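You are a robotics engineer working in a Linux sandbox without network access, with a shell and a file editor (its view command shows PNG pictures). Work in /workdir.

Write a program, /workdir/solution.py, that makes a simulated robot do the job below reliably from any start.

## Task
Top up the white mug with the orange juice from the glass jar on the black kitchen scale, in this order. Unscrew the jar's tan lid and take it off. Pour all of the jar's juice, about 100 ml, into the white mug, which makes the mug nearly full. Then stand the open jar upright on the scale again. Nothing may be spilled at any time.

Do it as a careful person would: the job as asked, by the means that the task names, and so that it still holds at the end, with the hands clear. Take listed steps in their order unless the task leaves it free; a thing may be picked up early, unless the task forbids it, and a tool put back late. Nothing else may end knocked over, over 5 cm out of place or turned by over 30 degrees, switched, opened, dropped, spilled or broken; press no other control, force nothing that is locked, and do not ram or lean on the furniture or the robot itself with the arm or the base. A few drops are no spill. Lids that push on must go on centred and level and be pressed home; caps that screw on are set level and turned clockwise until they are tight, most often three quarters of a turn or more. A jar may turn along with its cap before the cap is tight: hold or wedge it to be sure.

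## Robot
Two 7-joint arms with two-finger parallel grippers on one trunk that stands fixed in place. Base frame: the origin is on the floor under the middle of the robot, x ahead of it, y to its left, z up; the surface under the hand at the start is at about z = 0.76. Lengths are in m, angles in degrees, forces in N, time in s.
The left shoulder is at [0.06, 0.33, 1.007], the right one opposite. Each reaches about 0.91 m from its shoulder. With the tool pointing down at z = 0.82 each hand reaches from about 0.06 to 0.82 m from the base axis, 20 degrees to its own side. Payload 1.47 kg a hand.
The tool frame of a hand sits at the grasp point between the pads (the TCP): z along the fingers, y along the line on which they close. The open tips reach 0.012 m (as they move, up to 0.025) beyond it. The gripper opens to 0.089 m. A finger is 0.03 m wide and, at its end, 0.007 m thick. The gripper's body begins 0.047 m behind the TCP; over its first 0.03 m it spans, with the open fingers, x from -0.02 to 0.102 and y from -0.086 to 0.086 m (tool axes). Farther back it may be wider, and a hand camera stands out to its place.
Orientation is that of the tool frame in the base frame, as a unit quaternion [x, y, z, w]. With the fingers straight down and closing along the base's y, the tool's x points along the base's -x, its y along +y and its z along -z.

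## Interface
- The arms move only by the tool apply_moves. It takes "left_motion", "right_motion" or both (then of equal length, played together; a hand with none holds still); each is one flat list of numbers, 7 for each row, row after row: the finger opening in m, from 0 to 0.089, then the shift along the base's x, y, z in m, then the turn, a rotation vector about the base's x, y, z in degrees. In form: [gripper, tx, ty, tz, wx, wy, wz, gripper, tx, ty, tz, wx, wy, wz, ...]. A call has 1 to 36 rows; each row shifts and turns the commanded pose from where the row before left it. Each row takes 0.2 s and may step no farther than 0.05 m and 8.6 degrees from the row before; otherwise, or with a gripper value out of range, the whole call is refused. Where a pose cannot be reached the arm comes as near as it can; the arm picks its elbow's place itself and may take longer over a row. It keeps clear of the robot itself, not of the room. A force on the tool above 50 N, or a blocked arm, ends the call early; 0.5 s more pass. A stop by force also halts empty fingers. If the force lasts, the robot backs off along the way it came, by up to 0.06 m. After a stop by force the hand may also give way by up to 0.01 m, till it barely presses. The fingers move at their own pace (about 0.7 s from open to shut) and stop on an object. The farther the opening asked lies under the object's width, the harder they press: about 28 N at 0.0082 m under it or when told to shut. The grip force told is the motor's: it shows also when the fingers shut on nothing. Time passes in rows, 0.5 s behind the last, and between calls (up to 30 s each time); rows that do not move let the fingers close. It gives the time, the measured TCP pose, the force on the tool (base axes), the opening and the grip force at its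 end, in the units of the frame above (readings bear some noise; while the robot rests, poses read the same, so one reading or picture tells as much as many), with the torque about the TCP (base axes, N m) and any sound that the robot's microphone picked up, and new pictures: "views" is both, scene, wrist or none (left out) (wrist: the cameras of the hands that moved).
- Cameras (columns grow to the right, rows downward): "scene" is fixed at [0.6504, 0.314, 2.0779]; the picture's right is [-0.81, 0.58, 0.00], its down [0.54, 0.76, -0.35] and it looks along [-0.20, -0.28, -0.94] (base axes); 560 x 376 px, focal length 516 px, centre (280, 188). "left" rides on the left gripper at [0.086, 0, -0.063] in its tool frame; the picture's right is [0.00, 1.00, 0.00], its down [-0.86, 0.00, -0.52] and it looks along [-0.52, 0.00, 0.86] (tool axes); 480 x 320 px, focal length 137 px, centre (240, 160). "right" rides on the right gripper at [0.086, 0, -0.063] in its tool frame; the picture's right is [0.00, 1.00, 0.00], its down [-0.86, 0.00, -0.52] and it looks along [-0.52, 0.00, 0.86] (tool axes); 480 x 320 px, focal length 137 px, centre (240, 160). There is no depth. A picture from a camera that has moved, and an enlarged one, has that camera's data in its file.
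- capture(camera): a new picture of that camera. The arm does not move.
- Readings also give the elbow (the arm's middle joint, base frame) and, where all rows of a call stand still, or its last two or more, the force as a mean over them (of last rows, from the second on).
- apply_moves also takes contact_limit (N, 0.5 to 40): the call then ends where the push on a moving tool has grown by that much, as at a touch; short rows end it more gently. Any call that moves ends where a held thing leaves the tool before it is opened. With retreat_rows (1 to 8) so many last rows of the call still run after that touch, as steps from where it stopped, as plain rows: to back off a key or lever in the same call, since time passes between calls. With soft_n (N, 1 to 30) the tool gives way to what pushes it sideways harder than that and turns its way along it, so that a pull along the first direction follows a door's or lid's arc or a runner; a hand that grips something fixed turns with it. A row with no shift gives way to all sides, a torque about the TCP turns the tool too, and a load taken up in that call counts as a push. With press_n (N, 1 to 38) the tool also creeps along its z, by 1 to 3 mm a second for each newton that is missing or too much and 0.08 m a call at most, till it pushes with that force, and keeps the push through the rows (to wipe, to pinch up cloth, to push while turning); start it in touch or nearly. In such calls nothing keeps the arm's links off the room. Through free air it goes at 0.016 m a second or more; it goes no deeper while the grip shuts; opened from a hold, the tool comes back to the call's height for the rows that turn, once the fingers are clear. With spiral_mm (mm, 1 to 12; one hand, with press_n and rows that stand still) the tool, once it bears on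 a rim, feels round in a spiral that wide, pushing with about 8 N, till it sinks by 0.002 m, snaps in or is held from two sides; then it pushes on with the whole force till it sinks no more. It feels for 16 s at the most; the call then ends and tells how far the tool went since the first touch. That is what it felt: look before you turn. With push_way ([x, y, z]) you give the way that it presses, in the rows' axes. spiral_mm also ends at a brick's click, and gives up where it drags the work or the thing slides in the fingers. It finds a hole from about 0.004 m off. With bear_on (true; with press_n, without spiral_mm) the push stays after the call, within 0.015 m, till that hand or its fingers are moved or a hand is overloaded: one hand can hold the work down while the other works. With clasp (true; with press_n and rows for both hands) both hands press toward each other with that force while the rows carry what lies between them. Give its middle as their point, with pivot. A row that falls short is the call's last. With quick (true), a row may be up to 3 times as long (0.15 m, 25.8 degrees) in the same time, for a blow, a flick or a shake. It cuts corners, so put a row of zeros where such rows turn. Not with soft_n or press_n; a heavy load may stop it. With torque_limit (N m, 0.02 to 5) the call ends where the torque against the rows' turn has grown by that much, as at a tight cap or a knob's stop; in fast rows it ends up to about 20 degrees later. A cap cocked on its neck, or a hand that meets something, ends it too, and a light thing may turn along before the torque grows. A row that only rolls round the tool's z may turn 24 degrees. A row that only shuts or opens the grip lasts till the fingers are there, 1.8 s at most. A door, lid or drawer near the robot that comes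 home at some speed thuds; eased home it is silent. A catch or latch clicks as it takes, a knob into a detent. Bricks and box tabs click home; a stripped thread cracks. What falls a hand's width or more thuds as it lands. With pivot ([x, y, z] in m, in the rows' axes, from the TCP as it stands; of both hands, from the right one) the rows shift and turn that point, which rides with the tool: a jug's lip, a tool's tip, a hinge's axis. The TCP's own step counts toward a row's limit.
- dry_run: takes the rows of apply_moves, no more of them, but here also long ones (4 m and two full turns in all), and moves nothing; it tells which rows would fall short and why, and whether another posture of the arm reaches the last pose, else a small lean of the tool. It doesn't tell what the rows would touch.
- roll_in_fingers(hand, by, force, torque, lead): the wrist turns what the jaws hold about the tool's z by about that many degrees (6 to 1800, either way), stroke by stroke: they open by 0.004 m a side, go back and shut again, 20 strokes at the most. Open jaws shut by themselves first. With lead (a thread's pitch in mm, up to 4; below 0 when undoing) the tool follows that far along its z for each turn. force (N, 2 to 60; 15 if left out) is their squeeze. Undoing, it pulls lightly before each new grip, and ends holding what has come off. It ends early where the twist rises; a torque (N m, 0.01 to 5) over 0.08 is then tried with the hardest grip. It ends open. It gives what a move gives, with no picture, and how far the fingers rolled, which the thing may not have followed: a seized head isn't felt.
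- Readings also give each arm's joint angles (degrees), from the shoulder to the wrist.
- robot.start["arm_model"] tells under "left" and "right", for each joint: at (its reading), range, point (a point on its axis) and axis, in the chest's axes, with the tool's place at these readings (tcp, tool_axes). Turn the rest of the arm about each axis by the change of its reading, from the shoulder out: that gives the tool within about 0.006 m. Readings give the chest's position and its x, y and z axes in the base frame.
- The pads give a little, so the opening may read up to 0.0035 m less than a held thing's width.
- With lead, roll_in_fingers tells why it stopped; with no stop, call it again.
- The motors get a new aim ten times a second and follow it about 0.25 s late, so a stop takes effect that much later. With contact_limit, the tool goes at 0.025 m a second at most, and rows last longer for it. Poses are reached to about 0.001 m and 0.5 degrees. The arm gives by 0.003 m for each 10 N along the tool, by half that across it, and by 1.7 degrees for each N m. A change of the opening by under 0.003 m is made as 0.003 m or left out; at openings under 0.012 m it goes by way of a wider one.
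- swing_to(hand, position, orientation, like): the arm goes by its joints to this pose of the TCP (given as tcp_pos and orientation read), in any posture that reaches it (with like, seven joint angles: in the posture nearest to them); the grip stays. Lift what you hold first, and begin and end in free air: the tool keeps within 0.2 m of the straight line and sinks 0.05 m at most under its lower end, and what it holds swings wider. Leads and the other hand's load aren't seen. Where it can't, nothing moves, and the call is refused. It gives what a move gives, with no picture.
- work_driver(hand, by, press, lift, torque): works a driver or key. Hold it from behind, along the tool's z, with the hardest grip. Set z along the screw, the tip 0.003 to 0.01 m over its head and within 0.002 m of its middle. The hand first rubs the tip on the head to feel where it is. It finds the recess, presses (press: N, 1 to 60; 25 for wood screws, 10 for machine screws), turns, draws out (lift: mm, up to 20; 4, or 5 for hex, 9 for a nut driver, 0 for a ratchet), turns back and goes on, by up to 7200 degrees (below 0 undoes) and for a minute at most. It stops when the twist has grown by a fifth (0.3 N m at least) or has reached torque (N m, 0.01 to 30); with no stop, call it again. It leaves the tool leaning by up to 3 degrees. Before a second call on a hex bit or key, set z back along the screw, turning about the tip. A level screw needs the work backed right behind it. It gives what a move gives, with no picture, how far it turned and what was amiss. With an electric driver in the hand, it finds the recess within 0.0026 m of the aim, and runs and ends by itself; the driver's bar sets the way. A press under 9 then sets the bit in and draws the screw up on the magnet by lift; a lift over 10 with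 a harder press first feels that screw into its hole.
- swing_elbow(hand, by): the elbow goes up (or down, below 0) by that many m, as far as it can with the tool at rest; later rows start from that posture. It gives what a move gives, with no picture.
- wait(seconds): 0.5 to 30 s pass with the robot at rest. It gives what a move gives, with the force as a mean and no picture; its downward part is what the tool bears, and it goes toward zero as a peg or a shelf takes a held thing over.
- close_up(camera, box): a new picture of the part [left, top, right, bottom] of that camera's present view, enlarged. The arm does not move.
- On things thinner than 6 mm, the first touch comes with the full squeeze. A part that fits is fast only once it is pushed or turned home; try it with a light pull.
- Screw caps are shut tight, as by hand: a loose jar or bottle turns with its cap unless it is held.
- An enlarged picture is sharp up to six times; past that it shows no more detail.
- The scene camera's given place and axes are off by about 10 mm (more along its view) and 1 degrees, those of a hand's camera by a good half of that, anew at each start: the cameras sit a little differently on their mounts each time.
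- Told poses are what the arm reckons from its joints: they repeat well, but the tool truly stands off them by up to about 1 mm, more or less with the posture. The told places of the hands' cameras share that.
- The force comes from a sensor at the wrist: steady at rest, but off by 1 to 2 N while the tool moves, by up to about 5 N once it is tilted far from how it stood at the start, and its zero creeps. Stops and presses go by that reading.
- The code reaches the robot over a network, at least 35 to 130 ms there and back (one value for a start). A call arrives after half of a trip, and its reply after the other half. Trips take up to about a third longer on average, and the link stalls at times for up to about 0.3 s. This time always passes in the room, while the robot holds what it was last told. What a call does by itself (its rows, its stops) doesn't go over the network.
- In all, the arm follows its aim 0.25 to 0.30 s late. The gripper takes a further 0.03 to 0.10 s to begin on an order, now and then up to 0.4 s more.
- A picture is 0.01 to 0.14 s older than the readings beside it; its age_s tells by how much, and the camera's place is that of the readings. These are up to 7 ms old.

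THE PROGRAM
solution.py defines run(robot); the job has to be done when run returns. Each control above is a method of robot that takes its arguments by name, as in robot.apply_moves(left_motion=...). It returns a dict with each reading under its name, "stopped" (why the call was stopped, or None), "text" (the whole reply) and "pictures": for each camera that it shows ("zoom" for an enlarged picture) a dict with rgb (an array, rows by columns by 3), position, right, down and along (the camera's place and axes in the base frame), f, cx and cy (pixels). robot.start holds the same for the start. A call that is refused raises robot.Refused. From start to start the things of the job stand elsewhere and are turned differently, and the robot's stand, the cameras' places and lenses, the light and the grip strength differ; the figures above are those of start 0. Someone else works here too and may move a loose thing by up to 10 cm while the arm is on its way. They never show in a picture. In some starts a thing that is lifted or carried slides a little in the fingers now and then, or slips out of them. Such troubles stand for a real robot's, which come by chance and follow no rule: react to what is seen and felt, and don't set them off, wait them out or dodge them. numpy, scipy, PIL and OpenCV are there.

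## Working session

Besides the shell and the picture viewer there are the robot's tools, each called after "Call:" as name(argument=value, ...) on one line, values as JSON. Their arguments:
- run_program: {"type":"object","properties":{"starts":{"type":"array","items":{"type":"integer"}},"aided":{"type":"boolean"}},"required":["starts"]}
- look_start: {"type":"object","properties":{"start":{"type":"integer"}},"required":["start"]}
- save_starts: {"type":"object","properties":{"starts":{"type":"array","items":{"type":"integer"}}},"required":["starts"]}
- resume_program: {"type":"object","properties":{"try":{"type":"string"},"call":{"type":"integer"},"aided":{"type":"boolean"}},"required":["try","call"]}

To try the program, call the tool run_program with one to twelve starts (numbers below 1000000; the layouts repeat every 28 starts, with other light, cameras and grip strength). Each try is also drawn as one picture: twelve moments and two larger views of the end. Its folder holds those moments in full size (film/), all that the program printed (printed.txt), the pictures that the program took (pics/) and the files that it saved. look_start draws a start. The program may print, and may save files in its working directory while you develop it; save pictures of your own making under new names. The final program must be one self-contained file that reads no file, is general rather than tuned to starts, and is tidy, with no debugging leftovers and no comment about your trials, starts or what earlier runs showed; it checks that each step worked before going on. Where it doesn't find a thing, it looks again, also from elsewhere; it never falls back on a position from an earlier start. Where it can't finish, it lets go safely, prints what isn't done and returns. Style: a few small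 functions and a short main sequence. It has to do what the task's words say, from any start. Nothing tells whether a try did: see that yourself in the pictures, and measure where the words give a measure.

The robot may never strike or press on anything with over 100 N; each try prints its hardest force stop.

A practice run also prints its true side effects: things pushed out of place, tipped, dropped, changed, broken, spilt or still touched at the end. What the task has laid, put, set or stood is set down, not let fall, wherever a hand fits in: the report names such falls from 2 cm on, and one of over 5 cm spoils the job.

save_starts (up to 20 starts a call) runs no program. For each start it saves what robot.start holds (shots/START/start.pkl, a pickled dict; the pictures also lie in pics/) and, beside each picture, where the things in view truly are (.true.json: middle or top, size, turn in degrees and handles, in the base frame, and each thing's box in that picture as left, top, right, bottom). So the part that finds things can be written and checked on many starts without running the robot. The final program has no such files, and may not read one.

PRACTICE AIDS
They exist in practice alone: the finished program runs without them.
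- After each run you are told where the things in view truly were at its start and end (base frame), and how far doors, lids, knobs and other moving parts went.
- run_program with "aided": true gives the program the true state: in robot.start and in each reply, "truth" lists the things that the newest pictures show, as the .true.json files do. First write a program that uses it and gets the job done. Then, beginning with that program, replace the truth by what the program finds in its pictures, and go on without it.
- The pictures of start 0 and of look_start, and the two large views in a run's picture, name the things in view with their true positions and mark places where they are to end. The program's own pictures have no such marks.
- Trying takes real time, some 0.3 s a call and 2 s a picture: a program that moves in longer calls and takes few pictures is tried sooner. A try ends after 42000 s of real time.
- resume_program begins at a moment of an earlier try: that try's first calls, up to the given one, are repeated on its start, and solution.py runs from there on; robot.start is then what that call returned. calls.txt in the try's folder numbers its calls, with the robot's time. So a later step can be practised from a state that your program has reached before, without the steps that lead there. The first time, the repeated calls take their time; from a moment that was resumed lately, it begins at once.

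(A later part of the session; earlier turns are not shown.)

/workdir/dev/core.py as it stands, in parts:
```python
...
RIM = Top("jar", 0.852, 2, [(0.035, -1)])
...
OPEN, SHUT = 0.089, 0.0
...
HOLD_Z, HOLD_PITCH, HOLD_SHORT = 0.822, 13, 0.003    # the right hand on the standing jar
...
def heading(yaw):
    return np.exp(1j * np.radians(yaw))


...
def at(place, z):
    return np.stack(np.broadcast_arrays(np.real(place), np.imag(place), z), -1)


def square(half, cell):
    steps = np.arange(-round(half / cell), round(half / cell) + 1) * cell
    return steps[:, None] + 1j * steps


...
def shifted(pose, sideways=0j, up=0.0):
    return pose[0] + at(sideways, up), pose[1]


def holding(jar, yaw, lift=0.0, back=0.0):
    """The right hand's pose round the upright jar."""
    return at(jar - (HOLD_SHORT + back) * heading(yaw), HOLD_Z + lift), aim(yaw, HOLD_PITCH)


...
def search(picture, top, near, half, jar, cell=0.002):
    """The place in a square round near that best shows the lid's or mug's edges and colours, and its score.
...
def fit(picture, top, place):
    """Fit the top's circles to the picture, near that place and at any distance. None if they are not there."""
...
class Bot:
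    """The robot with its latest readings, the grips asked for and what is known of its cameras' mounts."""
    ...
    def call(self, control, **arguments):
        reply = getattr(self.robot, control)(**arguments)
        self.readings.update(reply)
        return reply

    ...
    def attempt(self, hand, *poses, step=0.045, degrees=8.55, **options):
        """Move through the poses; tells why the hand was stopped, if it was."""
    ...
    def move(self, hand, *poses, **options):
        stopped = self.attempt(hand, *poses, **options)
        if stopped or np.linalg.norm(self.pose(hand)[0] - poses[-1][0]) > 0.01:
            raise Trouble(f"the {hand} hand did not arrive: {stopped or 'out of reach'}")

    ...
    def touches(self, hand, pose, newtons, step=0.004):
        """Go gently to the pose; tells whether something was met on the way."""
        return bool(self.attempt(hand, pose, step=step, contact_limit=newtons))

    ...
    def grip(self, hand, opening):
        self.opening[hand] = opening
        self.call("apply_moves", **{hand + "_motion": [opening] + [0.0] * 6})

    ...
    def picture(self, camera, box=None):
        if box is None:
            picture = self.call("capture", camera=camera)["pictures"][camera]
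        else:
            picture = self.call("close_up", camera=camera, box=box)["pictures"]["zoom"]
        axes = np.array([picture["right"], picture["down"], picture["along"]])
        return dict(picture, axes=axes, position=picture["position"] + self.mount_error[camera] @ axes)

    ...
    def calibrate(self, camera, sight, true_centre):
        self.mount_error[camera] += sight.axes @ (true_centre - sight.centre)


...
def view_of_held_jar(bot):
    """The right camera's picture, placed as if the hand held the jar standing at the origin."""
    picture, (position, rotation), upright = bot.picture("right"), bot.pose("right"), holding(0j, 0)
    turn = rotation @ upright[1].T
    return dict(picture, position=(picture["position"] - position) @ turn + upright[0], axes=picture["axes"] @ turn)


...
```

Call:
run_program(starts=[3,59,10,18,20,27,9,23])

```text
start 3: the program ran to its end; ended at 148 s after 74 calls; force stops 0; side effects: none; picture: runs/027_start3/film.png
truly, at the start (base frame, m): frosted glass jar middle [0.678, 0.2, 0.815], turned -90.0 degrees; mug middle [0.607, 0.037, 0.807], turned 85.0 degrees; kitchen scale pan top [0.678, 0.2, 0.778], turned -90.0 degrees; lid middle [0.678, 0.2, 0.855], turned -90.0 degrees
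truly, at the end (base frame, m): frosted glass jar middle [0.683, 0.201, 0.815], turned -86.0 degrees; mug middle [0.607, 0.037, 0.807], turned 85.0 degrees; kitchen scale pan top [0.678, 0.2, 0.778], turned -90.0 degrees; kitchen scale tare button middle [0.574, 0.145, 0.779], slid to -0.0 (shut 0.0, open 0.002); kitchen scale middle [0.66, 0.2, 0.769], turned -90.0 degrees; lid middle [0.628, 0.376, 0.773], turned -169.0 degrees; cross screwdriver middle [0.8, 0.07, 0.775], turned -96.0 degrees; marker pen middle [0.88, 0.2, 0.769], turned -10.0 degrees; steel nut middle [0.9, 0.04, 0.764], turned -59.0 degrees; hook bin middle [0.92, 0.325, 0.822], turned -90.0 degrees; steel washer middle [0.88, -0.03, 0.761], turned -33.0 degrees; test box switch middle [0.809, -0.15, 0.812], turned to -12.0 degrees (shut -12.0, open 12.0); black test button middle [0.84, -0.128, 0.812], slid to -0.0 (shut 0.0, open 0.002); steel washer middle [0.935, 0.07, 0.761], turned -81.0 degrees
truly, parts that move: kitchen scale tare button slides from 0 (shut) to 2 (open) mm: -0 at the start, -0 to -0 on the way, -0 at the end; test box switch turns from -12 (shut) to 12 (open) degrees: -12 at the start, -12 to -12 on the way, -12 at the end; black test button slides from 0 (shut) to 2 (open) mm: -0 at the start, -0 to -0 on the way, -0 at the end; red reset button slides from 0 (shut) to 2 (open) mm: -0 at the start, -0 to -0 on the way, -0 at the end; front test outlet slides from 0 (shut) to 0 (open) mm: -0 at the start, -0 to -0 on the way, -0 at the end; rear test outlet slides from 0 (shut) to 0 (open) mm: -0 at the start, -0 to -0 on the way, -0 at the end
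jar 0.6783 0.1999; The lid slipped out of the fingers.
slide [0, 0, 0]; slide [1, 0, -2];

start 59: the program ran to its end; ended at 152 s after 81 calls; force stops 0; side effects: none; picture: runs/027_start59/film.png
truly, at the start (base frame, m): frosted glass jar middle [0.678, 0.2, 0.815], turned -90.0 degrees; mug middle [0.607, 0.037, 0.807], turned 85.0 degrees; kitchen scale pan top [0.678, 0.2, 0.778], turned -90.0 degrees; kitchen scale tare button middle [0.574, 0.145, 0.779], slid to -0.0 (shut 0.0, open 0.002); lid middle [0.678, 0.2, 0.855], turned -90.0 degrees; kitchen scale middle [0.66, 0.2, 0.769], turned -90.0 degrees
truly, at the end (base frame, m): frosted glass jar middle [0.682, 0.201, 0.815], turned -88.0 degrees; mug middle [0.607, 0.037, 0.807], turned 85.0 degrees; kitchen scale pan top [0.678, 0.2, 0.778], turned -90.0 degrees; kitchen scale tare button middle [0.574, 0.145, 0.779], slid to -0.0 (shut 0.0, open 0.002); kitchen scale middle [0.66, 0.2, 0.769], turned -90.0 degrees; lid middle [0.627, 0.395, 0.773], turned -172.0 degrees; cross screwdriver middle [0.8, 0.07, 0.775], turned -96.0 degrees; marker pen middle [0.88, 0.2, 0.769], turned -10.0 degrees; steel nut middle [0.9, 0.04, 0.764], turned -59.0 degrees; hook bin middle [0.92, 0.325, 0.822], turned -90.0 degrees; steel washer middle [0.88, -0.03, 0.761], turned -33.0 degrees; test box switch middle [0.809, -0.15, 0.812], turned to -12.0 degrees (shut -12.0, open 12.0); black test button middle [0.84, -0.128, 0.812], slid to -0.0 (shut 0.0, open 0.002); steel washer middle [0.935, 0.07, 0.761], turned -81.0 degrees
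truly, parts that move: kitchen scale tare button slides from 0 (shut) to 2 (open) mm: -0 at the start, -0 to -0 on the way, -0 at the end; black test button slides from 0 (shut) to 2 (open) mm: -0 at the start, -0 to -0 on the way, -0 at the end; test box switch turns from -12 (shut) to 12 (open) degrees: -12 at the start, -12 to -12 on the way, -12 at the end; red reset button slides from 0 (shut) to 2 (open) mm: -0 at the start, -0 to -0 on the way, -0 at the end; front test outlet slides from 0 (shut) to 0 (open) mm: -0 at the start, -0 to -0 on the way, -0 at the end; rear test outlet slides from 0 (shut) to 0 (open) mm: -0 at the start, -0 to -0 on the way, -0 at the end
jar 0.6775 0.2001; slide None; REGRASP; slide [2, 1, -1]; slide [3, 0, -2];

start 10: the program ran to its end; ended at 123 s after 65 calls; force stops 0; side effects: spilled 11 ml or g; something was spilt; picture: runs/027_start10/film.png
truly, at the start (base frame, m): frosted glass jar middle [0.628, 0.15, 0.815], turned -90.0 degrees; mug middle [0.665, -0.309, 0.807], turned -132.0 degrees; kitchen scale pan top [0.628, 0.15, 0.778], turned -90.0 degrees; lid middle [0.628, 0.15, 0.855], turned -90.0 degrees; kitchen scale tare button middle [0.524, 0.095, 0.779], slid to -0.0 (shut 0.0, open 0.002)
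truly, at the end (base frame, m): frosted glass jar middle [0.629, 0.151, 0.815], turned -86.0 degrees; mug middle [0.665, -0.309, 0.807], turned -132.0 degrees; kitchen scale pan top [0.628, 0.15, 0.778], turned -90.0 degrees; kitchen scale middle [0.61, 0.15, 0.769], turned -90.0 degrees; cross screwdriver middle [0.75, 0.02, 0.775], turned -96.0 degrees; lid middle [0.578, 0.345, 0.773], turned -170.0 degrees; marker pen middle [0.83, 0.15, 0.769], turned -10.0 degrees; hook bin middle [0.87, 0.275, 0.822], turned -90.0 degrees; steel nut middle [0.85, -0.01, 0.764], turned -59.0 degrees; steel washer middle [0.885, 0.02, 0.761], turned -81.0 degrees; steel washer middle [0.83, -0.08, 0.761], turned -33.0 degrees; steel nut middle [0.875, -0.05, 0.764], turned -33.0 degrees; flashlight middle [0.96, 0.1, 0.782], turned -78.0 degrees; black test button middle [0.79, -0.178, 0.812], slid to -0.0 (shut 0.0, open 0.002); test box switch middle [0.759, -0.2, 0.812], turned to -12.0 degrees (shut -12.0, open 12.0); ink pad middle [0.9, 0.42, 0.768], turned -90.0 degrees
truly, parts that move: kitchen scale tare button slides from 0 (shut) to 2 (open) mm: -0 at the start, -0 to -0 on the way, -0 at the end; test box switch turns from -12 (shut) to 12 (open) degrees: -12 at the start, -12 to -12 on the way, -12 at the end; black test button slides from 0 (shut) to 2 (open) mm: -0 at the start, -0 to -0 on the way, -0 at the end; red reset button slides from 0 (shut) to 2 (open) mm: -0 at the start, -0 to -0 on the way, -0 at the end
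jar 0.6280 0.1507; slide [0, 0, 0]; Not done: pour the juice, stand the jar on the scale (the right hand did not arrive: stopped in row 3 (right hand): the held thing left the tool; the commanded pose is now the measured one).

start 18: the program ran to its end; ended at 151 s after 80 calls; force stops 0; side effects: none; picture: runs/027_start18/film.png
truly, at the start (base frame, m): frosted glass jar middle [0.728, 0.1, 0.815], turned -90.0 degrees; mug middle [0.668, -0.105, 0.807], turned -50.0 degrees; kitchen scale pan top [0.728, 0.1, 0.778], turned -90.0 degrees; lid middle [0.728, 0.1, 0.855], turned -90.0 degrees; kitchen scale tare button middle [0.624, 0.045, 0.779], slid to -0.0 (shut 0.0, open 0.002)
truly, at the end (base frame, m): frosted glass jar middle [0.73, 0.099, 0.815], turned -92.0 degrees; mug middle [0.668, -0.105, 0.807], turned -50.0 degrees; kitchen scale pan top [0.728, 0.1, 0.778], turned -90.0 degrees; kitchen scale tare button middle [0.624, 0.045, 0.779], slid to -0.0 (shut 0.0, open 0.002); kitchen scale middle [0.71, 0.1, 0.769], turned -90.0 degrees; lid middle [0.678, 0.294, 0.773], turned -172.0 degrees; cross screwdriver middle [0.85, -0.03, 0.775], turned -96.0 degrees; marker pen middle [0.93, 0.1, 0.769], turned -10.0 degrees; steel nut middle [0.95, -0.06, 0.764], turned -59.0 degrees; hook bin middle [0.97, 0.225, 0.822], turned -90.0 degrees; steel washer middle [0.93, -0.13, 0.761], turned -33.0 degrees; steel washer middle [0.985, -0.03, 0.761], turned -81.0 degrees; test box switch middle [0.859, -0.25, 0.812], turned to -12.0 degrees (shut -12.0, open 12.0)
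truly, parts that move: kitchen scale tare button slides from 0 (shut) to 2 (open) mm: -0 at the start, -0 to -0 on the way, -0 at the end; black test button slides from 0 (shut) to 2 (open) mm: -0 at the start, -0 to -0 on the way, -0 at the end; test box switch turns from -12 (shut) to 12 (open) degrees: -12 at the start, -12 to -12 on the way, -12 at the end; red reset button slides from 0 (shut) to 2 (open) mm: -0 at the start, -0 to -0 on the way, -0 at the end; front test outlet slides from 0 (shut) to 0 (open) mm: -0 at the start, -0 to -0 on the way, -0 at the end; rear test outlet slides from 0 (shut) to 0 (open) mm: -0 at the start, -0 to -0 on the way, -0 at the end
jar 0.7280 0.1002; REGRASP; slide [0, 0, -1]; slide [0, 0, -1];

start 20: the program ran to its end; ended at 143 s after 75 calls; force stops 0; side effects: none; picture: runs/027_start20/film.png
truly, at the start (base frame, m): frosted glass jar middle [0.678, 0.2, 0.815], turned -90.0 degrees; mug middle [0.561, -0.052, 0.807], turned -24.0 degrees; kitchen scale pan top [0.678, 0.2, 0.778], turned -90.0 degrees; kitchen scale tare button middle [0.574, 0.145, 0.779], slid to -0.0 (shut 0.0, open 0.002)
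truly, at the end (base frame, m): frosted glass jar middle [0.678, 0.199, 0.815], turned -87.0 degrees; mug middle [0.561, -0.052, 0.807], turned -24.0 degrees; kitchen scale pan top [0.678, 0.2, 0.778], turned -90.0 degrees; kitchen scale tare button middle [0.574, 0.145, 0.779], slid to -0.0 (shut 0.0, open 0.002); kitchen scale middle [0.66, 0.2, 0.769], turned -90.0 degrees; lid middle [0.626, 0.395, 0.773], turned -172.0 degrees; cross screwdriver middle [0.8, 0.07, 0.775], turned -96.0 degrees; marker pen middle [0.88, 0.2, 0.769], turned -10.0 degrees; steel nut middle [0.9, 0.04, 0.764], turned -59.0 degrees; hook bin middle [0.92, 0.325, 0.822], turned -90.0 degrees; steel washer middle [0.88, -0.03, 0.761], turned -33.0 degrees; test box switch middle [0.809, -0.15, 0.812], turned to -12.0 degrees (shut -12.0, open 12.0); black test button middle [0.84, -0.128, 0.812], slid to -0.0 (shut 0.0, open 0.002); steel washer middle [0.935, 0.07, 0.761], turned -81.0 degrees
truly, parts that move: kitchen scale tare button slides from 0 (shut) to 2 (open) mm: -0 at the start, -0 to -0 on the way, -0 at the end; black test button slides from 0 (shut) to 2 (open) mm: -0 at the start, -0 to -0 on the way, -0 at the end; test box switch turns from -12 (shut) to 12 (open) degrees: -12 at the start, -12 to -12 on the way, -12 at the end; red reset button slides from 0 (shut) to 2 (open) mm: -0 at the start, -0 to -0 on the way, -0 at the end; front test outlet slides from 0 (shut) to 0 (open) mm: -0 at the start, -0 to -0 on the way, -0 at the end; rear test outlet slides from 0 (shut) to 0 (open) mm: -0 at the start, -0 to -0 on the way, -0 at the end
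jar 0.6786 0.2003; slide [0, 0, -1]; slide [0, 0, 0];

start 27: the program ran to its end; ended at 146 s after 75 calls; force stops 0; side effects: none; picture: runs/027_start27/film.png
truly, at the start (base frame, m): frosted glass jar middle [0.728, 0.2, 0.815], turned -90.0 degrees; mug middle [0.725, -0.158, 0.807], turned 108.0 degrees; kitchen scale pan top [0.728, 0.2, 0.778], turned -90.0 degrees
truly, at the end (base frame, m): frosted glass jar middle [0.729, 0.2, 0.815], turned -89.0 degrees; mug middle [0.725, -0.158, 0.807], turned 108.0 degrees; kitchen scale pan top [0.728, 0.2, 0.778], turned -90.0 degrees; kitchen scale tare button middle [0.624, 0.145, 0.779], slid to -0.0 (shut 0.0, open 0.002); kitchen scale middle [0.71, 0.2, 0.769], turned -90.0 degrees; lid middle [0.678, 0.395, 0.773], turned -171.0 degrees; cross screwdriver middle [0.85, 0.07, 0.775], turned -96.0 degrees; marker pen middle [0.93, 0.2, 0.769], turned -10.0 degrees; steel nut middle [0.95, 0.04, 0.764], turned -59.0 degrees; hook bin middle [0.97, 0.325, 0.822], turned -90.0 degrees; steel washer middle [0.93, -0.03, 0.761], turned -33.0 degrees; test box switch middle [0.859, -0.15, 0.812], turned to -12.0 degrees (shut -12.0, open 12.0); steel washer middle [0.985, 0.07, 0.761], turned -81.0 degrees
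truly, parts that move: kitchen scale tare button slides from 0 (shut) to 2 (open) mm: -0 at the start, -0 to -0 on the way, -0 at the end; test box switch turns from -12 (shut) to 12 (open) degrees: -12 at the start, -12 to -12 on the way, -12 at the end; black test button slides from 0 (shut) to 2 (open) mm: -0 at the start, -0 to -0 on the way, -0 at the end; red reset button slides from 0 (shut) to 2 (open) mm: -0 at the start, -0 to -0 on the way, -0 at the end; front test outlet slides from 0 (shut) to 0 (open) mm: -0 at the start, -0 to -0 on the way, -0 at the end; rear test outlet slides from 0 (shut) to 0 (open) mm: -0 at the start, -0 to -0 on the way, -0 at the end
jar 0.7279 0.2005; slide [0, 0, 1]; slide [-1, 1, 0];

start 9: the program ran to its end; ended at 148 s after 75 calls; force stops 0; side effects: none; picture: runs/027_start9/film.png
truly, at the start (base frame, m): frosted glass jar middle [0.628, 0.1, 0.815], turned -90.0 degrees; mug middle [0.57, -0.321, 0.807], turned -102.0 degrees; kitchen scale pan top [0.628, 0.1, 0.778], turned -90.0 degrees; lid middle [0.628, 0.1, 0.855], turned -90.0 degrees; kitchen scale tare button middle [0.524, 0.045, 0.779], slid to -0.0 (shut 0.0, open 0.002)
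truly, at the end (base frame, m): frosted glass jar middle [0.626, 0.102, 0.815], turned -90.0 degrees; mug middle [0.57, -0.321, 0.807], turned -102.0 degrees; kitchen scale pan top [0.628, 0.1, 0.778], turned -90.0 degrees; kitchen scale tare button middle [0.524, 0.045, 0.779], slid to -0.0 (shut 0.0, open 0.002); kitchen scale middle [0.61, 0.1, 0.769], turned -90.0 degrees; lid middle [0.578, 0.295, 0.773], turned -171.0 degrees; cross screwdriver middle [0.75, -0.03, 0.775], turned -96.0 degrees; marker pen middle [0.83, 0.1, 0.769], turned -10.0 degrees; steel nut middle [0.85, -0.06, 0.764], turned -59.0 degrees; hook bin middle [0.87, 0.225, 0.822], turned -90.0 degrees; steel washer middle [0.83, -0.13, 0.761], turned -33.0 degrees; test box switch middle [0.759, -0.25, 0.812], turned to -12.0 degrees (shut -12.0, open 12.0); steel washer middle [0.885, -0.03, 0.761], turned -81.0 degrees
truly, parts that move: kitchen scale tare button slides from 0 (shut) to 2 (open) mm: -0 at the start, -0 to -0 on the way, -0 at the end; test box switch turns from -12 (shut) to 12 (open) degrees: -12 at the start, -12 to -12 on the way, -12 at the end; black test button slides from 0 (shut) to 2 (open) mm: -0 at the start, -0 to -0 on the way, -0 at the end; red reset button slides from 0 (shut) to 2 (open) mm: -0 at the start, -0 to -0 on the way, -0 at the end; front test outlet slides from 0 (shut) to 0 (open) mm: -0 at the start, -0 to -0 on the way, -0 at the end; rear test outlet slides from 0 (shut) to 0 (open) mm: -0 at the start, -0 to -0 on the way, -0 at the end
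jar 0.6278 0.1004; slide [0, 0, 0]; slide [0, 0, 0];

start 23: the program ran to its end; ended at 125 s after 65 calls; force stops 0; side effects: jar tipped; spilled 99 ml or g; jar was dropped, not set down; something was spilt; picture: runs/027_start23/film.png
truly, at the start (base frame, m): frosted glass jar middle [0.678, 0.1, 0.815], turned -90.0 degrees; mug middle [0.725, -0.269, 0.807], turned -75.0 degrees; kitchen scale pan top [0.678, 0.1, 0.778], turned -90.0 degrees; lid middle [0.678, 0.1, 0.855], turned -90.0 degrees
truly, at the end (base frame, m): frosted glass jar middle [0.694, 0.028, 0.812], turned -168.0 degrees; mug middle [0.725, -0.269, 0.807], turned -75.0 degrees; kitchen scale pan top [0.678, 0.1, 0.778], turned -90.0 degrees; kitchen scale middle [0.66, 0.1, 0.769], turned -90.0 degrees; cross screwdriver middle [0.8, -0.03, 0.775], turned -96.0 degrees; lid middle [0.627, 0.294, 0.773], turned -171.0 degrees; marker pen middle [0.88, 0.1, 0.769], turned -10.0 degrees; hook bin middle [0.92, 0.225, 0.822], turned -90.0 degrees; steel nut middle [0.9, -0.06, 0.764], turned -59.0 degrees; steel washer middle [0.935, -0.03, 0.761], turned -81.0 degrees; steel washer middle [0.88, -0.13, 0.761], turned -33.0 degrees; steel nut middle [0.925, -0.1, 0.764], turned -33.0 degrees; flashlight middle [1.01, 0.05, 0.782], turned -78.0 degrees; black test button middle [0.84, -0.228, 0.812], slid to -0.0 (shut 0.0, open 0.002); test box switch middle [0.809, -0.25, 0.812], turned to -12.0 degrees (shut -12.0, open 12.0); ink pad middle [0.95, 0.37, 0.768], turned -90.0 degrees
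truly, parts that move: kitchen scale tare button slides from 0 (shut) to 2 (open) mm: -0 at the start, -0 to -0 on the way, -0 at the end; test box switch turns from -12 (shut) to 12 (open) degrees: -12 at the start, -12 to -12 on the way, -12 at the end; black test button slides from 0 (shut) to 2 (open) mm: -0 at the start, -0 to -0 on the way, -0 at the end
jar 0.6786 0.0994; slide [0, 0, 0]; Not done: pour the juice, stand the jar on the scale (the right hand did not arrive: stopped in row 3 (right hand): the held thing left the tool; the commanded pose is now the measured one).
```

```bash
cd /workdir; for s in 10 23; do echo == $s; sed -n '/>> pour/,$p' runs/027_start$s/log.txt | cut -c1-220; done; echo == 3; sed -n '/<< unscrew_lid/,/<< take_lid_off/p' runs/027_start3/log.txt | cut -c1-220; echo == 59;  sed -n '/>> pour/,/<< bring_to_mug/p' runs/027_start59/log.txt | cut -c1-200
```

```text
== 10
>> pour
>> bring_to_mug
>> find
  look scene mug
   search mug 0.6740 -0.2920 score 0.68
   fit mug (np.complex128(0.6725-0.2918j), array([ 0.6705, -0.2853,  0.8731]))
<< find (0.6724708737864078-0.29183009708737867j)
115.4 apply r 4 1.9s [0.6248, 0.1498, 0.8512] F [0.5, 4.7, -4.2] T [-0.13, -0.07, -0.65] w 0.0681 26.8 [46, 44, 2, 95, -134, 45, 150]  
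>> jar_slide
   fit jar (np.complex128(0j), array([0.   , 0.   , 0.852]))
<< jar_slide [0. 0. 0.]
116.8 apply r 3 1.4s [0.6255, 0.1498, 0.9386] F [0.3, 5.1, -0.3] T [-0.15, -0.05, -0.73] w 0.02 3.0 [44, 34, 2, 97, -127, 40, 141]  stopped in row 3 (right hand): the held thing left the tool; the commanded pose is now t
>> let_go
117.6 apply l 1 0.8s [0.42, 0.42, 1.1195] F [0.1, -0.2, 0.0] T [0.03, 0.03, -0.01] w 0.0888 0.0 [33, -26, -35, 111, -15, 90, -60]  
118.5 apply l 1 0.9s [0.42, 0.42, 1.1195] F [0.1, -0.2, 0.0] T [0.02, 0.03, 0.0] w 0.0888 0.0 [33, -26, -35, 111, -15, 90, -60]  
119.3 swing l 0 0.8s [0.42, 0.42, 1.1195] F [0.2, -0.2, -0.1] T [0.02, 0.03, 0.0] w 0.0888 0.1 [33, -26, -35, 111, -15, 90, -60]  
120.9 apply r 1 1.6s [0.6252, 0.1496, 0.9385] F [0.2, 5.1, -0.8] T [-0.13, -0.09, -0.71] w 0.0888 0.2 [44, 34, 2, 97, -127, 40, 141]  
122.3 apply r 4 1.4s [0.6255, 0.1497, 1.0006] F [0.4, 5.1, -0.8] T [-0.15, -0.09, -0.71] w 0.0888 0.0 [44, 29, 3, 96, -121, 36, 133]  
<< let_go None
== 23
>> pour
>> bring_to_mug
>> find
  look scene mug
   search mug 0.7180 -0.2560 score 0.64
   fit mug (np.complex128(0.7173-0.2545j), array([ 0.7159, -0.2427,  0.8803]))
<< find (0.7173137254901959-0.2544558823529411j)
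117.5 apply r 4 1.9s [0.6753, 0.0986, 0.8514] F [0.8, -1.0, -3.4] T [-0.01, -0.04, 0.23] w 0.0684 27.6 [41, 46, 1, 92, -133, 44, 149]  
>> jar_slide
   fit jar (np.complex128(-0.0003+0.0002j), array([-0.0003,  0.0002,  0.852 ]))
<< jar_slide [-0.0003  0.0002  0.    ]
119.1 apply r 3 1.6s [0.6757, 0.099, 0.938] F [0.6, -1.5, 0.1] T [0.02, -0.03, 0.28] w 0.0008 3.7 [39, 36, 2, 94, -127, 39, 140]  stopped in row 3 (right hand): the held thing left the tool; the commanded pose is now the
>> let_go
119.9 apply l 1 0.8s [0.4199, 0.4203, 1.1201] F [0.4, -0.1, -0.1] T [0.0, 0.06, -0.01] w 0.0889 0.1 [34, -26, -36, 111, -15, 90, -59]  
120.8 apply l 1 0.9s [0.4199, 0.4203, 1.1201] F [0.2, -0.1, -0.4] T [0.02, 0.03, -0.01] w 0.0889 0.0 [34, -26, -36, 111, -15, 90, -59]  
121.6 swing l 0 0.8s [0.4199, 0.4202, 1.1201] F [0.0, -0.2, -0.3] T [0.03, 0.0, 0.0] w 0.0889 0.2 [34, -26, -36, 111, -15, 90, -59]  
123.0 apply r 1 1.4s [0.6757, 0.0989, 0.938] F [0.7, -1.4, 0.1] T [0.01, -0.02, 0.29] w 0.0889 0.1 [39, 36, 2, 94, -127, 39, 141]  
124.5 apply r 4 1.5s [0.6752, 0.0991, 1.0001] F [0.9, -0.9, 0.1] T [-0.02, -0.02, 0.22] w 0.0889 0.1 [38, 30, 2, 94, -120, 35, 132]  
<< let_go None
== 3
<< unscrew_lid True
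110.9 apply l 13 3.6s [0.629, 0.3951, 0.8107] F [-0.3, 1.6, 3.1] T [0.04, 0.05, -0.01] w 0.0224 2.5 [29, 38, -42, 101, 32, 53, -26]  stopped in row 13 (left hand): the held thing left the tool; the commanded pose is now 
112.3 apply l 1 1.4s [0.6293, 0.3951, 0.8105] F [-0.1, 0.4, -0.2] T [-0.05, 0.0, 0.0] w 0.0883 0.0 [29, 38, -42, 101, 31, 53, -26]  
113.7 apply l 4 1.4s [0.6283, 0.3945, 0.9602] F [0.2, 0.5, -0.4] T [-0.07, 0.03, -0.02] w 0.0883 0.1 [32, 28, -49, 91, 22, 71, -20]  
115.6 swing l 0 1.9s [0.4198, 0.4205, 1.12] F [0.1, 0.5, 0.1] T [-0.06, 0.03, 0.0] w 0.0883 0.0 [34, -26, -36, 112, -15, 90, -59]  
   fit jar (np.complex128(0.0066-0.0019j), array([ 0.0044, -0.0018,  0.8549]))
>> shows_juice
<< shows_juice True
<< take_lid_off None
== 59
>> pour
>> bring_to_mug
>> find
  look scene mug
   search mug 0.6040 0.0180 score 0.71
   fit mug (np.complex128(0.6042+0.019j), array([0.6069, 0.0223, 0.8753]))
<< find (0.604170731707317+0.01902439024390245j)
115.0 apply r 4 1.8s [0.6757, 0.1992, 0.8541] F [-0.2, 0.5, 0.2] T [-0.03, 0.02, -0.08] w 0.0692 0.1 [55, 58, -15, 71, -120, 31, 146]  
>> jar_slide
   fit jar None
<< jar_slide None
>> regrasp
>> stand_jar
>> set_down
116.0 apply r 13 1.0s [0.6751, 0.1996, 0.8543] F [-0.3, 0.4, -0.1] T [0.03, -0.13, -0.11] w 0.0688 21.5 [55, 58, -15, 71, -120, 31, 146]  stopped in row 2 (right hand): the force on the tool changed b
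117.0 apply r 1 1.0s [0.675, 0.1995, 0.8541] F [-0.6, 0.5, 0.0] T [-0.02, -0.02, -0.1] w 0.0885 0.1 [55, 58, -15, 71, -120, 31, 146]  
<< set_down None
<< stand_jar None
119.3 apply r 9 2.3s [0.6742, 0.1996, 0.8215] F [-0.4, 0.9, 0.1] T [-0.04, 0.01, -0.14] w 0.0885 0.0 [55, 62, -14, 70, -122, 33, 149]  
121.0 apply r 1 1.7s [0.6744, 0.1994, 0.8219] F [-0.1, 1.1, 0.2] T [0.03, 0.06, -0.16] w 0.0688 22.1 [55, 62, -14, 70, -122, 33, 149]  
<< regrasp None
122.4 apply r 4 1.4s [0.6755, 0.1991, 0.8516] F [-0.2, 0.8, -3.0] T [-0.06, 0.05, -0.12] w 0.0688 22.2 [55, 58, -14, 71, -120, 32, 145]  
>> jar_slide
   fit jar (np.complex128(0.0013+0.0008j), array([0.002 , 0.0008, 0.851 ]))
<< jar_slide [ 0.002   0.0008 -0.001 ]
123.7 apply r 3 1.3s [0.6746, 0.1999, 0.9369] F [-0.2, 0.7, -2.6] T [-0.05, 0.08, -0.1] w 0.0688 22.2 [54, 49, -14, 74, -115, 28, 136]  
>> pouring_style
<< pouring_style (-25, 0.15, 45)
127.8 apply r 17 4.1s [0.5291, -0.0808, 0.954] F [-0.9, 0.5, -2.9] T [-0.02, -0.01, -0.06] w 0.0684 20.9 [54, -4, -22, 137, -106, 26, 99]  
  look right mug
   search mug 0.6042 0.0190 score 0.72
   fit mug (np.complex128(0.6037+0.0178j), array([0.6024, 0.017 , 0.8578]))
>> jar_slide
   fit jar (np.complex128(0.0016+0.0003j), array([0.0031, 0.0002, 0.8497]))
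<< jar_slide [ 0.0031  0.0002 -0.0023]
<< bring_to_mug 
```

View /workdir/runs/027_start23/film.png

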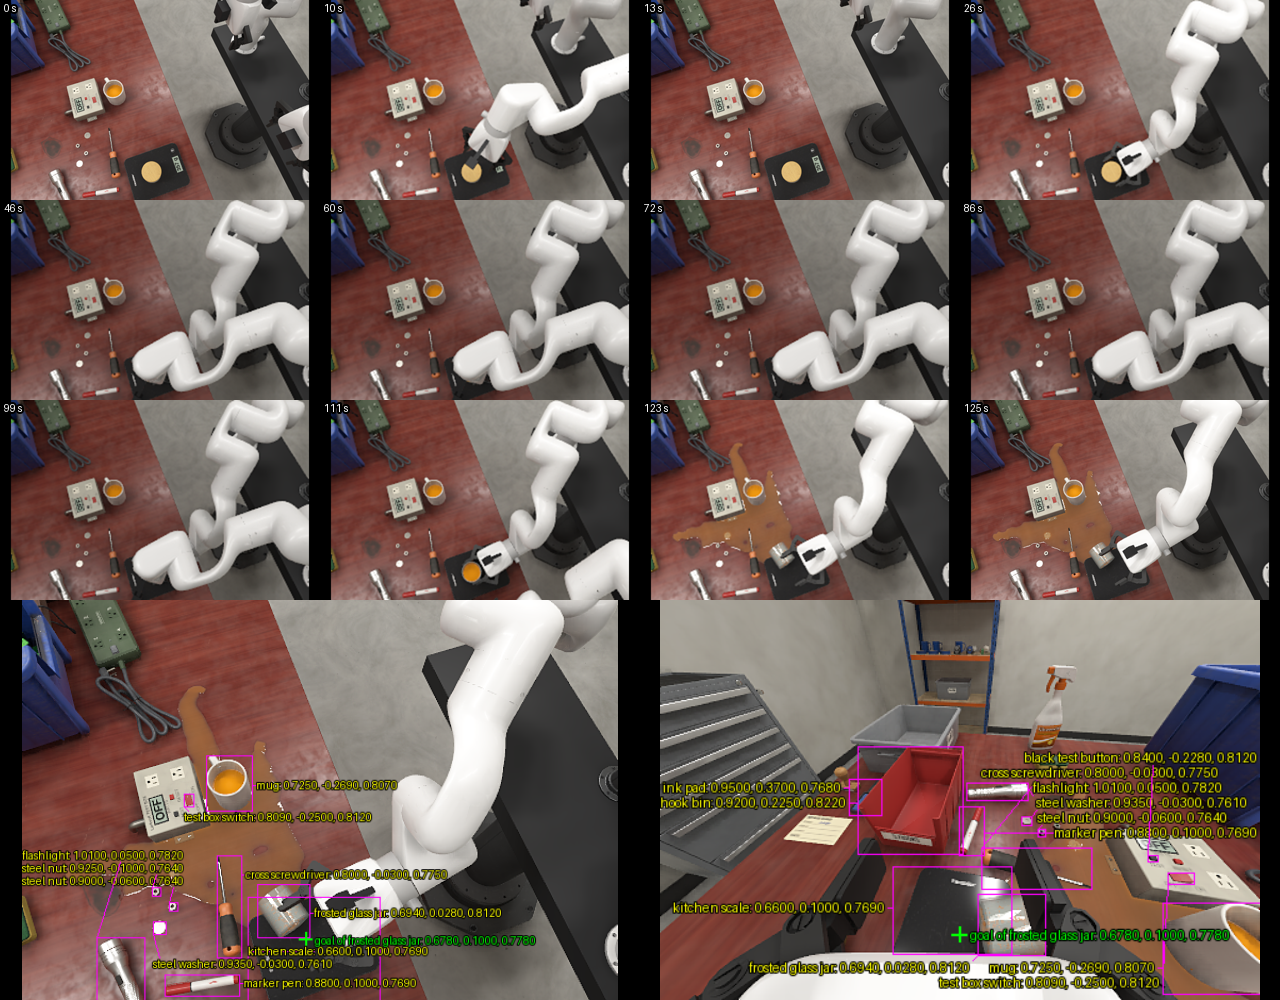

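```bash
cd /workdir && grep -n "" runs/027_start20/calls.txt | sed -n 48,62p; sed -n '/<< take_lid_off/,/>> pouring_style/p' runs/027_start20/log.txt | cut -c1-200; grep -E "survey_jar \(|grasp_yaw [0-9-]" runs/027_start20/log.txt
```

```text
48:48 107.3 s apply_moves
49:49 108.3 s apply_moves
50:50 109.1 s apply_moves
51:51 110.5 s apply_moves
52:52 112.3 s swing_to
53:53 112.4 s capture
54:54 112.5 s capture
55:55 112.8 s close_up
56:56 114.2 s apply_moves
57:57 114.3 s capture
58:58 115.8 s apply_moves
59:59 115.8 s dry_run
60:60 120.4 s apply_moves
61:61 120.5 s capture
62:62 120.6 s close_up
<< take_lid_off None
>> pour
>> bring_to_mug
>> find
  look scene mug
   search mug 0.5420 -0.0460 score 0.58
   fit mug (np.complex128(0.5423-0.045j), array([ 0.5471, -0.038 ,  0.8801]))
<< find (0.542343137254902-0.044970588235294116j)
114.2 apply r 4 1.9s [0.6763, 0.1991, 0.8525] F [-0.5, 0.3, -2.7] T [-0.01, 0.05, -0.06] w 0.068 26.4 [55, 58, -15, 71, -120, 31, 145]  
>> jar_slide
   fit jar (np.complex128(-0.0005+0j), array([-0.0001,  0.    ,  0.8514]))
<< jar_slide [-0.0001  0.     -0.0006]
115.8 apply r 3 1.6s [0.6749, 0.2005, 0.9377] F [-0.6, 0.3, -2.6] T [-0.01, 0.02, -0.04] w 0.068 26.2 [54, 49, -14, 74, -115, 28, 136]  
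>> pouring_style
<< survey_jar (0.678606921761175+0.2003025704330807j)
<< grasp_yaw 15.604928704662512
```

```bash
cd /workdir && cat > dev/drop.py <<'E'

def run(robot):
    bot = Bot(robot); bot.opening["right"] = SHUT
    pose = bot.pose("right")
    bot.attempt("right", shifted(pose, up=H), step=0.02)
    print(bot.readings["right_tcp_pos"], bot.readings["right_width"])
    bot.grip("right", 0.073)
    print(bot.readings.get("heard"), bot.readings["right_width"], bot.readings["right_wrist_force"])
    bot.call("wait", seconds=2)
    bot.picture("right")
E
(cat dev/core.py; echo "H=0.04"; cat dev/drop.py) > solution.py
```

```text
(no output)
```

Call:
resume_program(try="027_start20", call=53)

```text
start 20: the program ran to its end; ended at 120 s after 4 calls; force stops 0; side effects: none; picture: runs/028_start20/film.png
truly, at the start (base frame, m): frosted glass jar middle [0.678, 0.2, 0.815], turned -90.0 degrees; mug middle [0.561, -0.052, 0.807], turned -24.0 degrees; kitchen scale pan top [0.678, 0.2, 0.778], turned -90.0 degrees; kitchen scale tare button middle [0.574, 0.145, 0.779], slid to -0.0 (shut 0.0, open 0.002)
truly, at the end (base frame, m): frosted glass jar middle [0.688, 0.203, 0.815], turned -69.0 degrees; mug middle [0.561, -0.052, 0.807], turned -24.0 degrees; kitchen scale pan top [0.678, 0.2, 0.778], turned -90.0 degrees; kitchen scale middle [0.66, 0.2, 0.769], turned -90.0 degrees; cross screwdriver middle [0.8, 0.07, 0.775], turned -96.0 degrees; lid middle [0.625, 0.395, 0.773], turned -172.0 degrees; marker pen middle [0.88, 0.2, 0.769], turned -10.0 degrees; hook bin middle [0.92, 0.325, 0.822], turned -90.0 degrees; steel nut middle [0.9, 0.04, 0.764], turned -59.0 degrees; steel washer middle [0.935, 0.07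, 0.761], turned -81.0 degrees; steel washer middle [0.88, -0.03, 0.761], turned -33.0 degrees; steel nut middle [0.925, 0.0, 0.764], turned -33.0 degrees; flashlight middle [1.01, 0.15, 0.782], turned -78.0 degrees; black test button middle [0.84, -0.128, 0.812], slid to -0.0 (shut 0.0, open 0.002); test box switch middle [0.809, -0.15, 0.812], turned to -12.0 degrees (shut -12.0, open 12.0); ink pad middle [0.95, 0.47, 0.768], turned -90.0 degrees
truly, parts that move: kitchen scale tare button slides from 0 (shut) to 2 (open) mm: -0 at the start, -0 to -0 on the way, -0 at the end; black test button slides from 0 (shut) to 2 (open) mm: -0 at the start, -0 to -0 on the way, -0 at the end; test box switch turns from -12 (shut) to 12 (open) degrees: -12 at the start, -12 to -12 on the way, -12 at the end; red reset button slides from 0 (shut) to 2 (open) mm: -0 at the start, -0 to -0 on the way, -0 at the end; front test outlet slides from 0 (shut) to 0 (open) mm: -0 at the start, -0 to -0 on the way, -0 at the end
[0.676, 0.1985, 0.863] 0.068
None 0.0728 [-0.4, 0.3, 0.5]
```

```bash
cd /workdir && (cat dev/core.py; echo "H=0.06"; cat dev/drop.py) > solution.py
```

```text
(no output)
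```

Call:
resume_program(try="027_start20", call=53)

```text
start 20: the program ran to its end; ended at 120 s after 4 calls; force stops 0; side effects: jar tipped; spilled 99 ml or g; something was spilt; picture: runs/029_start20/film.png
truly, at the start (base frame, m): frosted glass jar middle [0.678, 0.2, 0.815], turned -90.0 degrees; mug middle [0.561, -0.052, 0.807], turned -24.0 degrees; kitchen scale pan top [0.678, 0.2, 0.778], turned -90.0 degrees; kitchen scale tare button middle [0.574, 0.145, 0.779], slid to -0.0 (shut 0.0, open 0.002)
truly, at the end (base frame, m): frosted glass jar middle [0.733, 0.239, 0.813], turned -55.0 degrees; mug middle [0.561, -0.052, 0.807], turned -24.0 degrees; kitchen scale pan top [0.678, 0.2, 0.778], turned -90.0 degrees; kitchen scale middle [0.66, 0.2, 0.769], turned -90.0 degrees; cross screwdriver middle [0.8, 0.07, 0.775], turned -96.0 degrees; lid middle [0.625, 0.395, 0.773], turned -172.0 degrees; marker pen middle [0.88, 0.2, 0.769], turned -10.0 degrees; hook bin middle [0.92, 0.325, 0.823], turned -90.0 degrees; steel nut middle [0.9, 0.04, 0.764], turned -59.0 degrees; steel washer middle [0.935, 0.07, 0.761], turned -81.0 degrees; steel washer middle [0.88, -0.03, 0.761], turned -33.0 degrees; steel nut middle [0.925, 0.0, 0.764], turned -33.0 degrees; flashlight middle [1.01, 0.15, 0.782], turned -78.0 degrees; black test button middle [0.84, -0.128, 0.812], slid to -0.0 (shut 0.0, open 0.002); test box switch middle [0.809, -0.15, 0.812], turned to -12.0 degrees (shut -12.0, open 12.0); ink pad middle [0.95, 0.47, 0.768], turned -90.0 degrees
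truly, parts that move: kitchen scale tare button slides from 0 (shut) to 2 (open) mm: -0 at the start, -0 to -0 on the way, -0 at the end; black test button slides from 0 (shut) to 2 (open) mm: -0 at the start, -0 to -0 on the way, -0 at the end; test box switch turns from -12 (shut) to 12 (open) degrees: -12 at the start, -12 to -12 on the way, -12 at the end
[0.6753, 0.1984, 0.8832] 0.068
None 0.0728 [-0.5, 0.2, 0.6]
```

```bash
cd /workdir && cat > dev/drop2.py <<'E'

def locate(bot, near):
    pic = bot.picture("right")
    best = None
    for seed in (near + square(0.015, 0.015)).ravel()[[4, 0, 1, 2, 3, 5, 6, 7, 8]]:
        s = fit(pic, RIM, seed)
        if s and abs(s.centre[2] - RIM.z) < 0.006: return s.place
    return None

def run(robot):
    bot = Bot(robot); bot.opening["right"] = SHUT
    yaw = 15.6; jar = complex(*bot.pose("right")[0][:2]) + HOLD_SHORT * heading(yaw)
    rim = fit(view_of_held_jar(bot), RIM, 0j); bot.calibrate("right", rim, at(0j, RIM.z))
    bot.grip("right", OPEN)
    for deeper, lower, H in TESTS:
        bot.move("right", holding(jar, yaw, 0.03, 0.003))
        t = bot.touches("right", holding(jar, yaw, -lower, -deeper), 6)
        bot.grip("right", SHUT)
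        j0 = locate(bot, jar)
        bot.attempt("right", holding(jar, yaw, H - lower, -deeper), step=0.02)
        w = bot.readings["right_width"]
        bot.grip("right", 0.073); bot.call("wait", seconds=0.5); bot.grip("right", OPEN)
        j1 = locate(bot, jar)
        print(deeper, lower, H, 'touch', t, 'w', w, 'pre', j0 and np.round((j0 - jar) / heading(yaw) * 1e3, 1), 'moved', j1 and np.round((j1 - jar) / heading(yaw) * 1e3, 1))
        if j1 is None: return
        jar = j1
        if abs(jar - (0.678 + 0.2j)) > 0.02:
            bot.move("right", holding(jar, yaw, 0.03, 0.003)); bot.touches("right", holding(jar, yaw), 6); bot.grip("right", SHUT)
            jar = 0.678 + 0.2j
            bot.move("right", shifted(bot.pose("right"), up=0.004), holding(jar, yaw, 0.004), holding(jar, yaw), step=0.01); bot.grip("right", OPEN)
E
(cat dev/core.py; echo "TESTS=[(0,0,.035),(.004,0,.035),(.007,0,.035),(0,.017,.035),(.003,.017,.035),(0,0,.035),(.004,0,.035),(.007,0,.035),(0,.017,.035),(.003,.017,.035),(-.004,0,.035)]"; cat dev/drop2.py) > solution.py
```

```text
(no output)
```

Call:
resume_program(try="027_start20", call=53)

```text
start 20: the program ran to its end; ended at 233 s after 106 calls; force stops 0; side effects: none; picture: runs/030_start20/film.png
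truly, at the start (base frame, m): frosted glass jar middle [0.678, 0.2, 0.815], turned -90.0 degrees; mug middle [0.561, -0.052, 0.807], turned -24.0 degrees; kitchen scale pan top [0.678, 0.2, 0.778], turned -90.0 degrees; kitchen scale tare button middle [0.574, 0.145, 0.779], slid to -0.0 (shut 0.0, open 0.002)
truly, at the end (base frame, m): frosted glass jar middle [0.679, 0.202, 0.815], turned -99.0 degrees; mug middle [0.561, -0.052, 0.807], turned -24.0 degrees; kitchen scale pan top [0.678, 0.2, 0.778], turned -90.0 degrees; kitchen scale middle [0.66, 0.2, 0.769], turned -90.0 degrees; cross screwdriver middle [0.8, 0.07, 0.775], turned -96.0 degrees; lid middle [0.625, 0.395, 0.773], turned -172.0 degrees; marker pen middle [0.88, 0.2, 0.769], turned -10.0 degrees; hook bin middle [0.92, 0.325, 0.822], turned -90.0 degrees; steel nut middle [0.9, 0.04, 0.764], turned -59.0 degrees; steel washer middle [0.935, 0.07, 0.761], turned -81.0 degrees; steel washer middle [0.88, -0.03, 0.761], turned -33.0 degrees; steel nut middle [0.925, 0.0, 0.764], turned -33.0 degrees; flashlight middle [1.01, 0.15, 0.782], turned -78.0 degrees; black test button middle [0.84, -0.128, 0.812], slid to -0.0 (shut 0.0, open 0.002); test box switch middle [0.809, -0.15, 0.812], turned to -12.0 degrees (shut -12.0, open 12.0); ink pad middle [0.95, 0.47, 0.768], turned -90.0 degrees
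truly, parts that move: kitchen scale tare button slides from 0 (shut) to 2 (open) mm: -0 at the start, -0 to -0 on the way, -0 at the end; black test button slides from 0 (shut) to 2 (open) mm: -0 at the start, -0 to -0 on the way, -0 at the end; test box switch turns from -12 (shut) to 12 (open) degrees: -12 at the start, -12 to -12 on the way, -12 at the end
0 0 0.035 touch False w 0.068 pre (1.1+0.1j) moved (2.6-1.4j)
0.004 0 0.035 touch False w 0.068 pre (0.8+1j) moved (4.1-1.7j)
0.007 0 0.035 touch False w 0.0697 pre (1-0.3j) moved (3.4+0.1j)
0 0.017 0.035 touch True w 0.0697 pre (0.3+0.6j) moved (1.1+1.3j)
0.003 0.017 0.035 touch True w 0.0692 pre (0.3+0.3j) moved (1.5+2.2j)
0 0 0.035 touch False w 0.068 pre (0.2+1.2j) moved (6.1+0.1j)
0.004 0 0.035 touch False w 0.0689 pre (0.2+0.7j) moved (-0.8-0.5j)
0.007 0 0.035 touch False w 0.0683 pre (3.4-0.1j) moved (-6.7+2j)
0 0.017 0.035 touch True w 0.0692 pre (1-0.3j) moved (11.4-0.5j)
0.003 0.017 0.035 touch True w 0.0692 pre (0.6+0.4j) moved (3.5+0.6j)
-0.004 0 0.035 touch False w 0.0697 pre 0.2j moved (1.6+1.2j)
```

```bash
cd /workdir && for d in runs/02[5-7]_start*; do python - "$d" <<'E'
import sys,re,numpy as np
t=open(sys.argv[1]+'/log.txt').read()
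m=re.search(r'look right lid\n.*\n   fit lid .*array\(\[(.*?)\]',t); j=re.search(r'<< survey_jar \((.*?)\)',t); y=re.search(r'<< grasp_yaw (.*)',t); r=re.search(r'fit jar .*array\(\[(.*?)\]',t)
if m and r:
    c=np.array([float(x) for x in m[1].split(',')]); J=complex(j[1]); d=(complex(*c[:2])-J)/np.exp(1j*np.radians(float(y[1])))
    print(sys.argv[1],np.round([d.real*1e3,d.imag*1e3,(c[2]-.868)*1e3],1),np.round((np.array([float(x) for x in r[1].split(',')])-[0,0,.852])*1e3,1))
E
done; sed -n '/^def close_on_jar/,$p' dev/core.py | head -5
```

```text
runs/025_start6 [-2.1  1.5 -1.6] [-11.3   2.    4.5]
runs/025_start8 [-0.2  1.9 -5.7] [-0.7  1.  -3.2]
runs/026_start26 [ 10.9  -7.7 -10.7] [ 9.2 -5.3 -8.1]
runs/026_start39 [0.4 0.5 1.6] [0.8 1.2 4.9]
runs/026_start41 [ 1.4  3.4 -8.2] [-0.7  4.2 -6.8]
runs/027_start10 [-9.3 -0.4  9.8] [-10.4  -0.3  12.3]
runs/027_start18 [7.2 2.7 9.1] [ 5.   1.1 11.8]
runs/027_start20 [-2.2  1.3  5.7] [-3.1  2.2  8.8]
runs/027_start23 [ 2.9  6.5 -5.7] [ 2.5  7.3 -3.6]
runs/027_start27 [-6.2 -0.7  0. ] [-5.4 -0.9  3.9]
runs/027_start3 [ 5.9 -1.6 -0.8] [ 4.4 -1.8  2.9]
runs/027_start59 [ 0.1 -4.9 -4.1] [-0.9 -4.7 -0.6]
runs/027_start9 [ 6.1 -9.3 -9. ] [ 3.8 -6.8 -6.1]
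def close_on_jar(bot, jar, yaw):
    if not bot.touches("right", holding(jar, yaw), 6):
        bot.grip("right", SHUT)
    return bot.holds("right")
```

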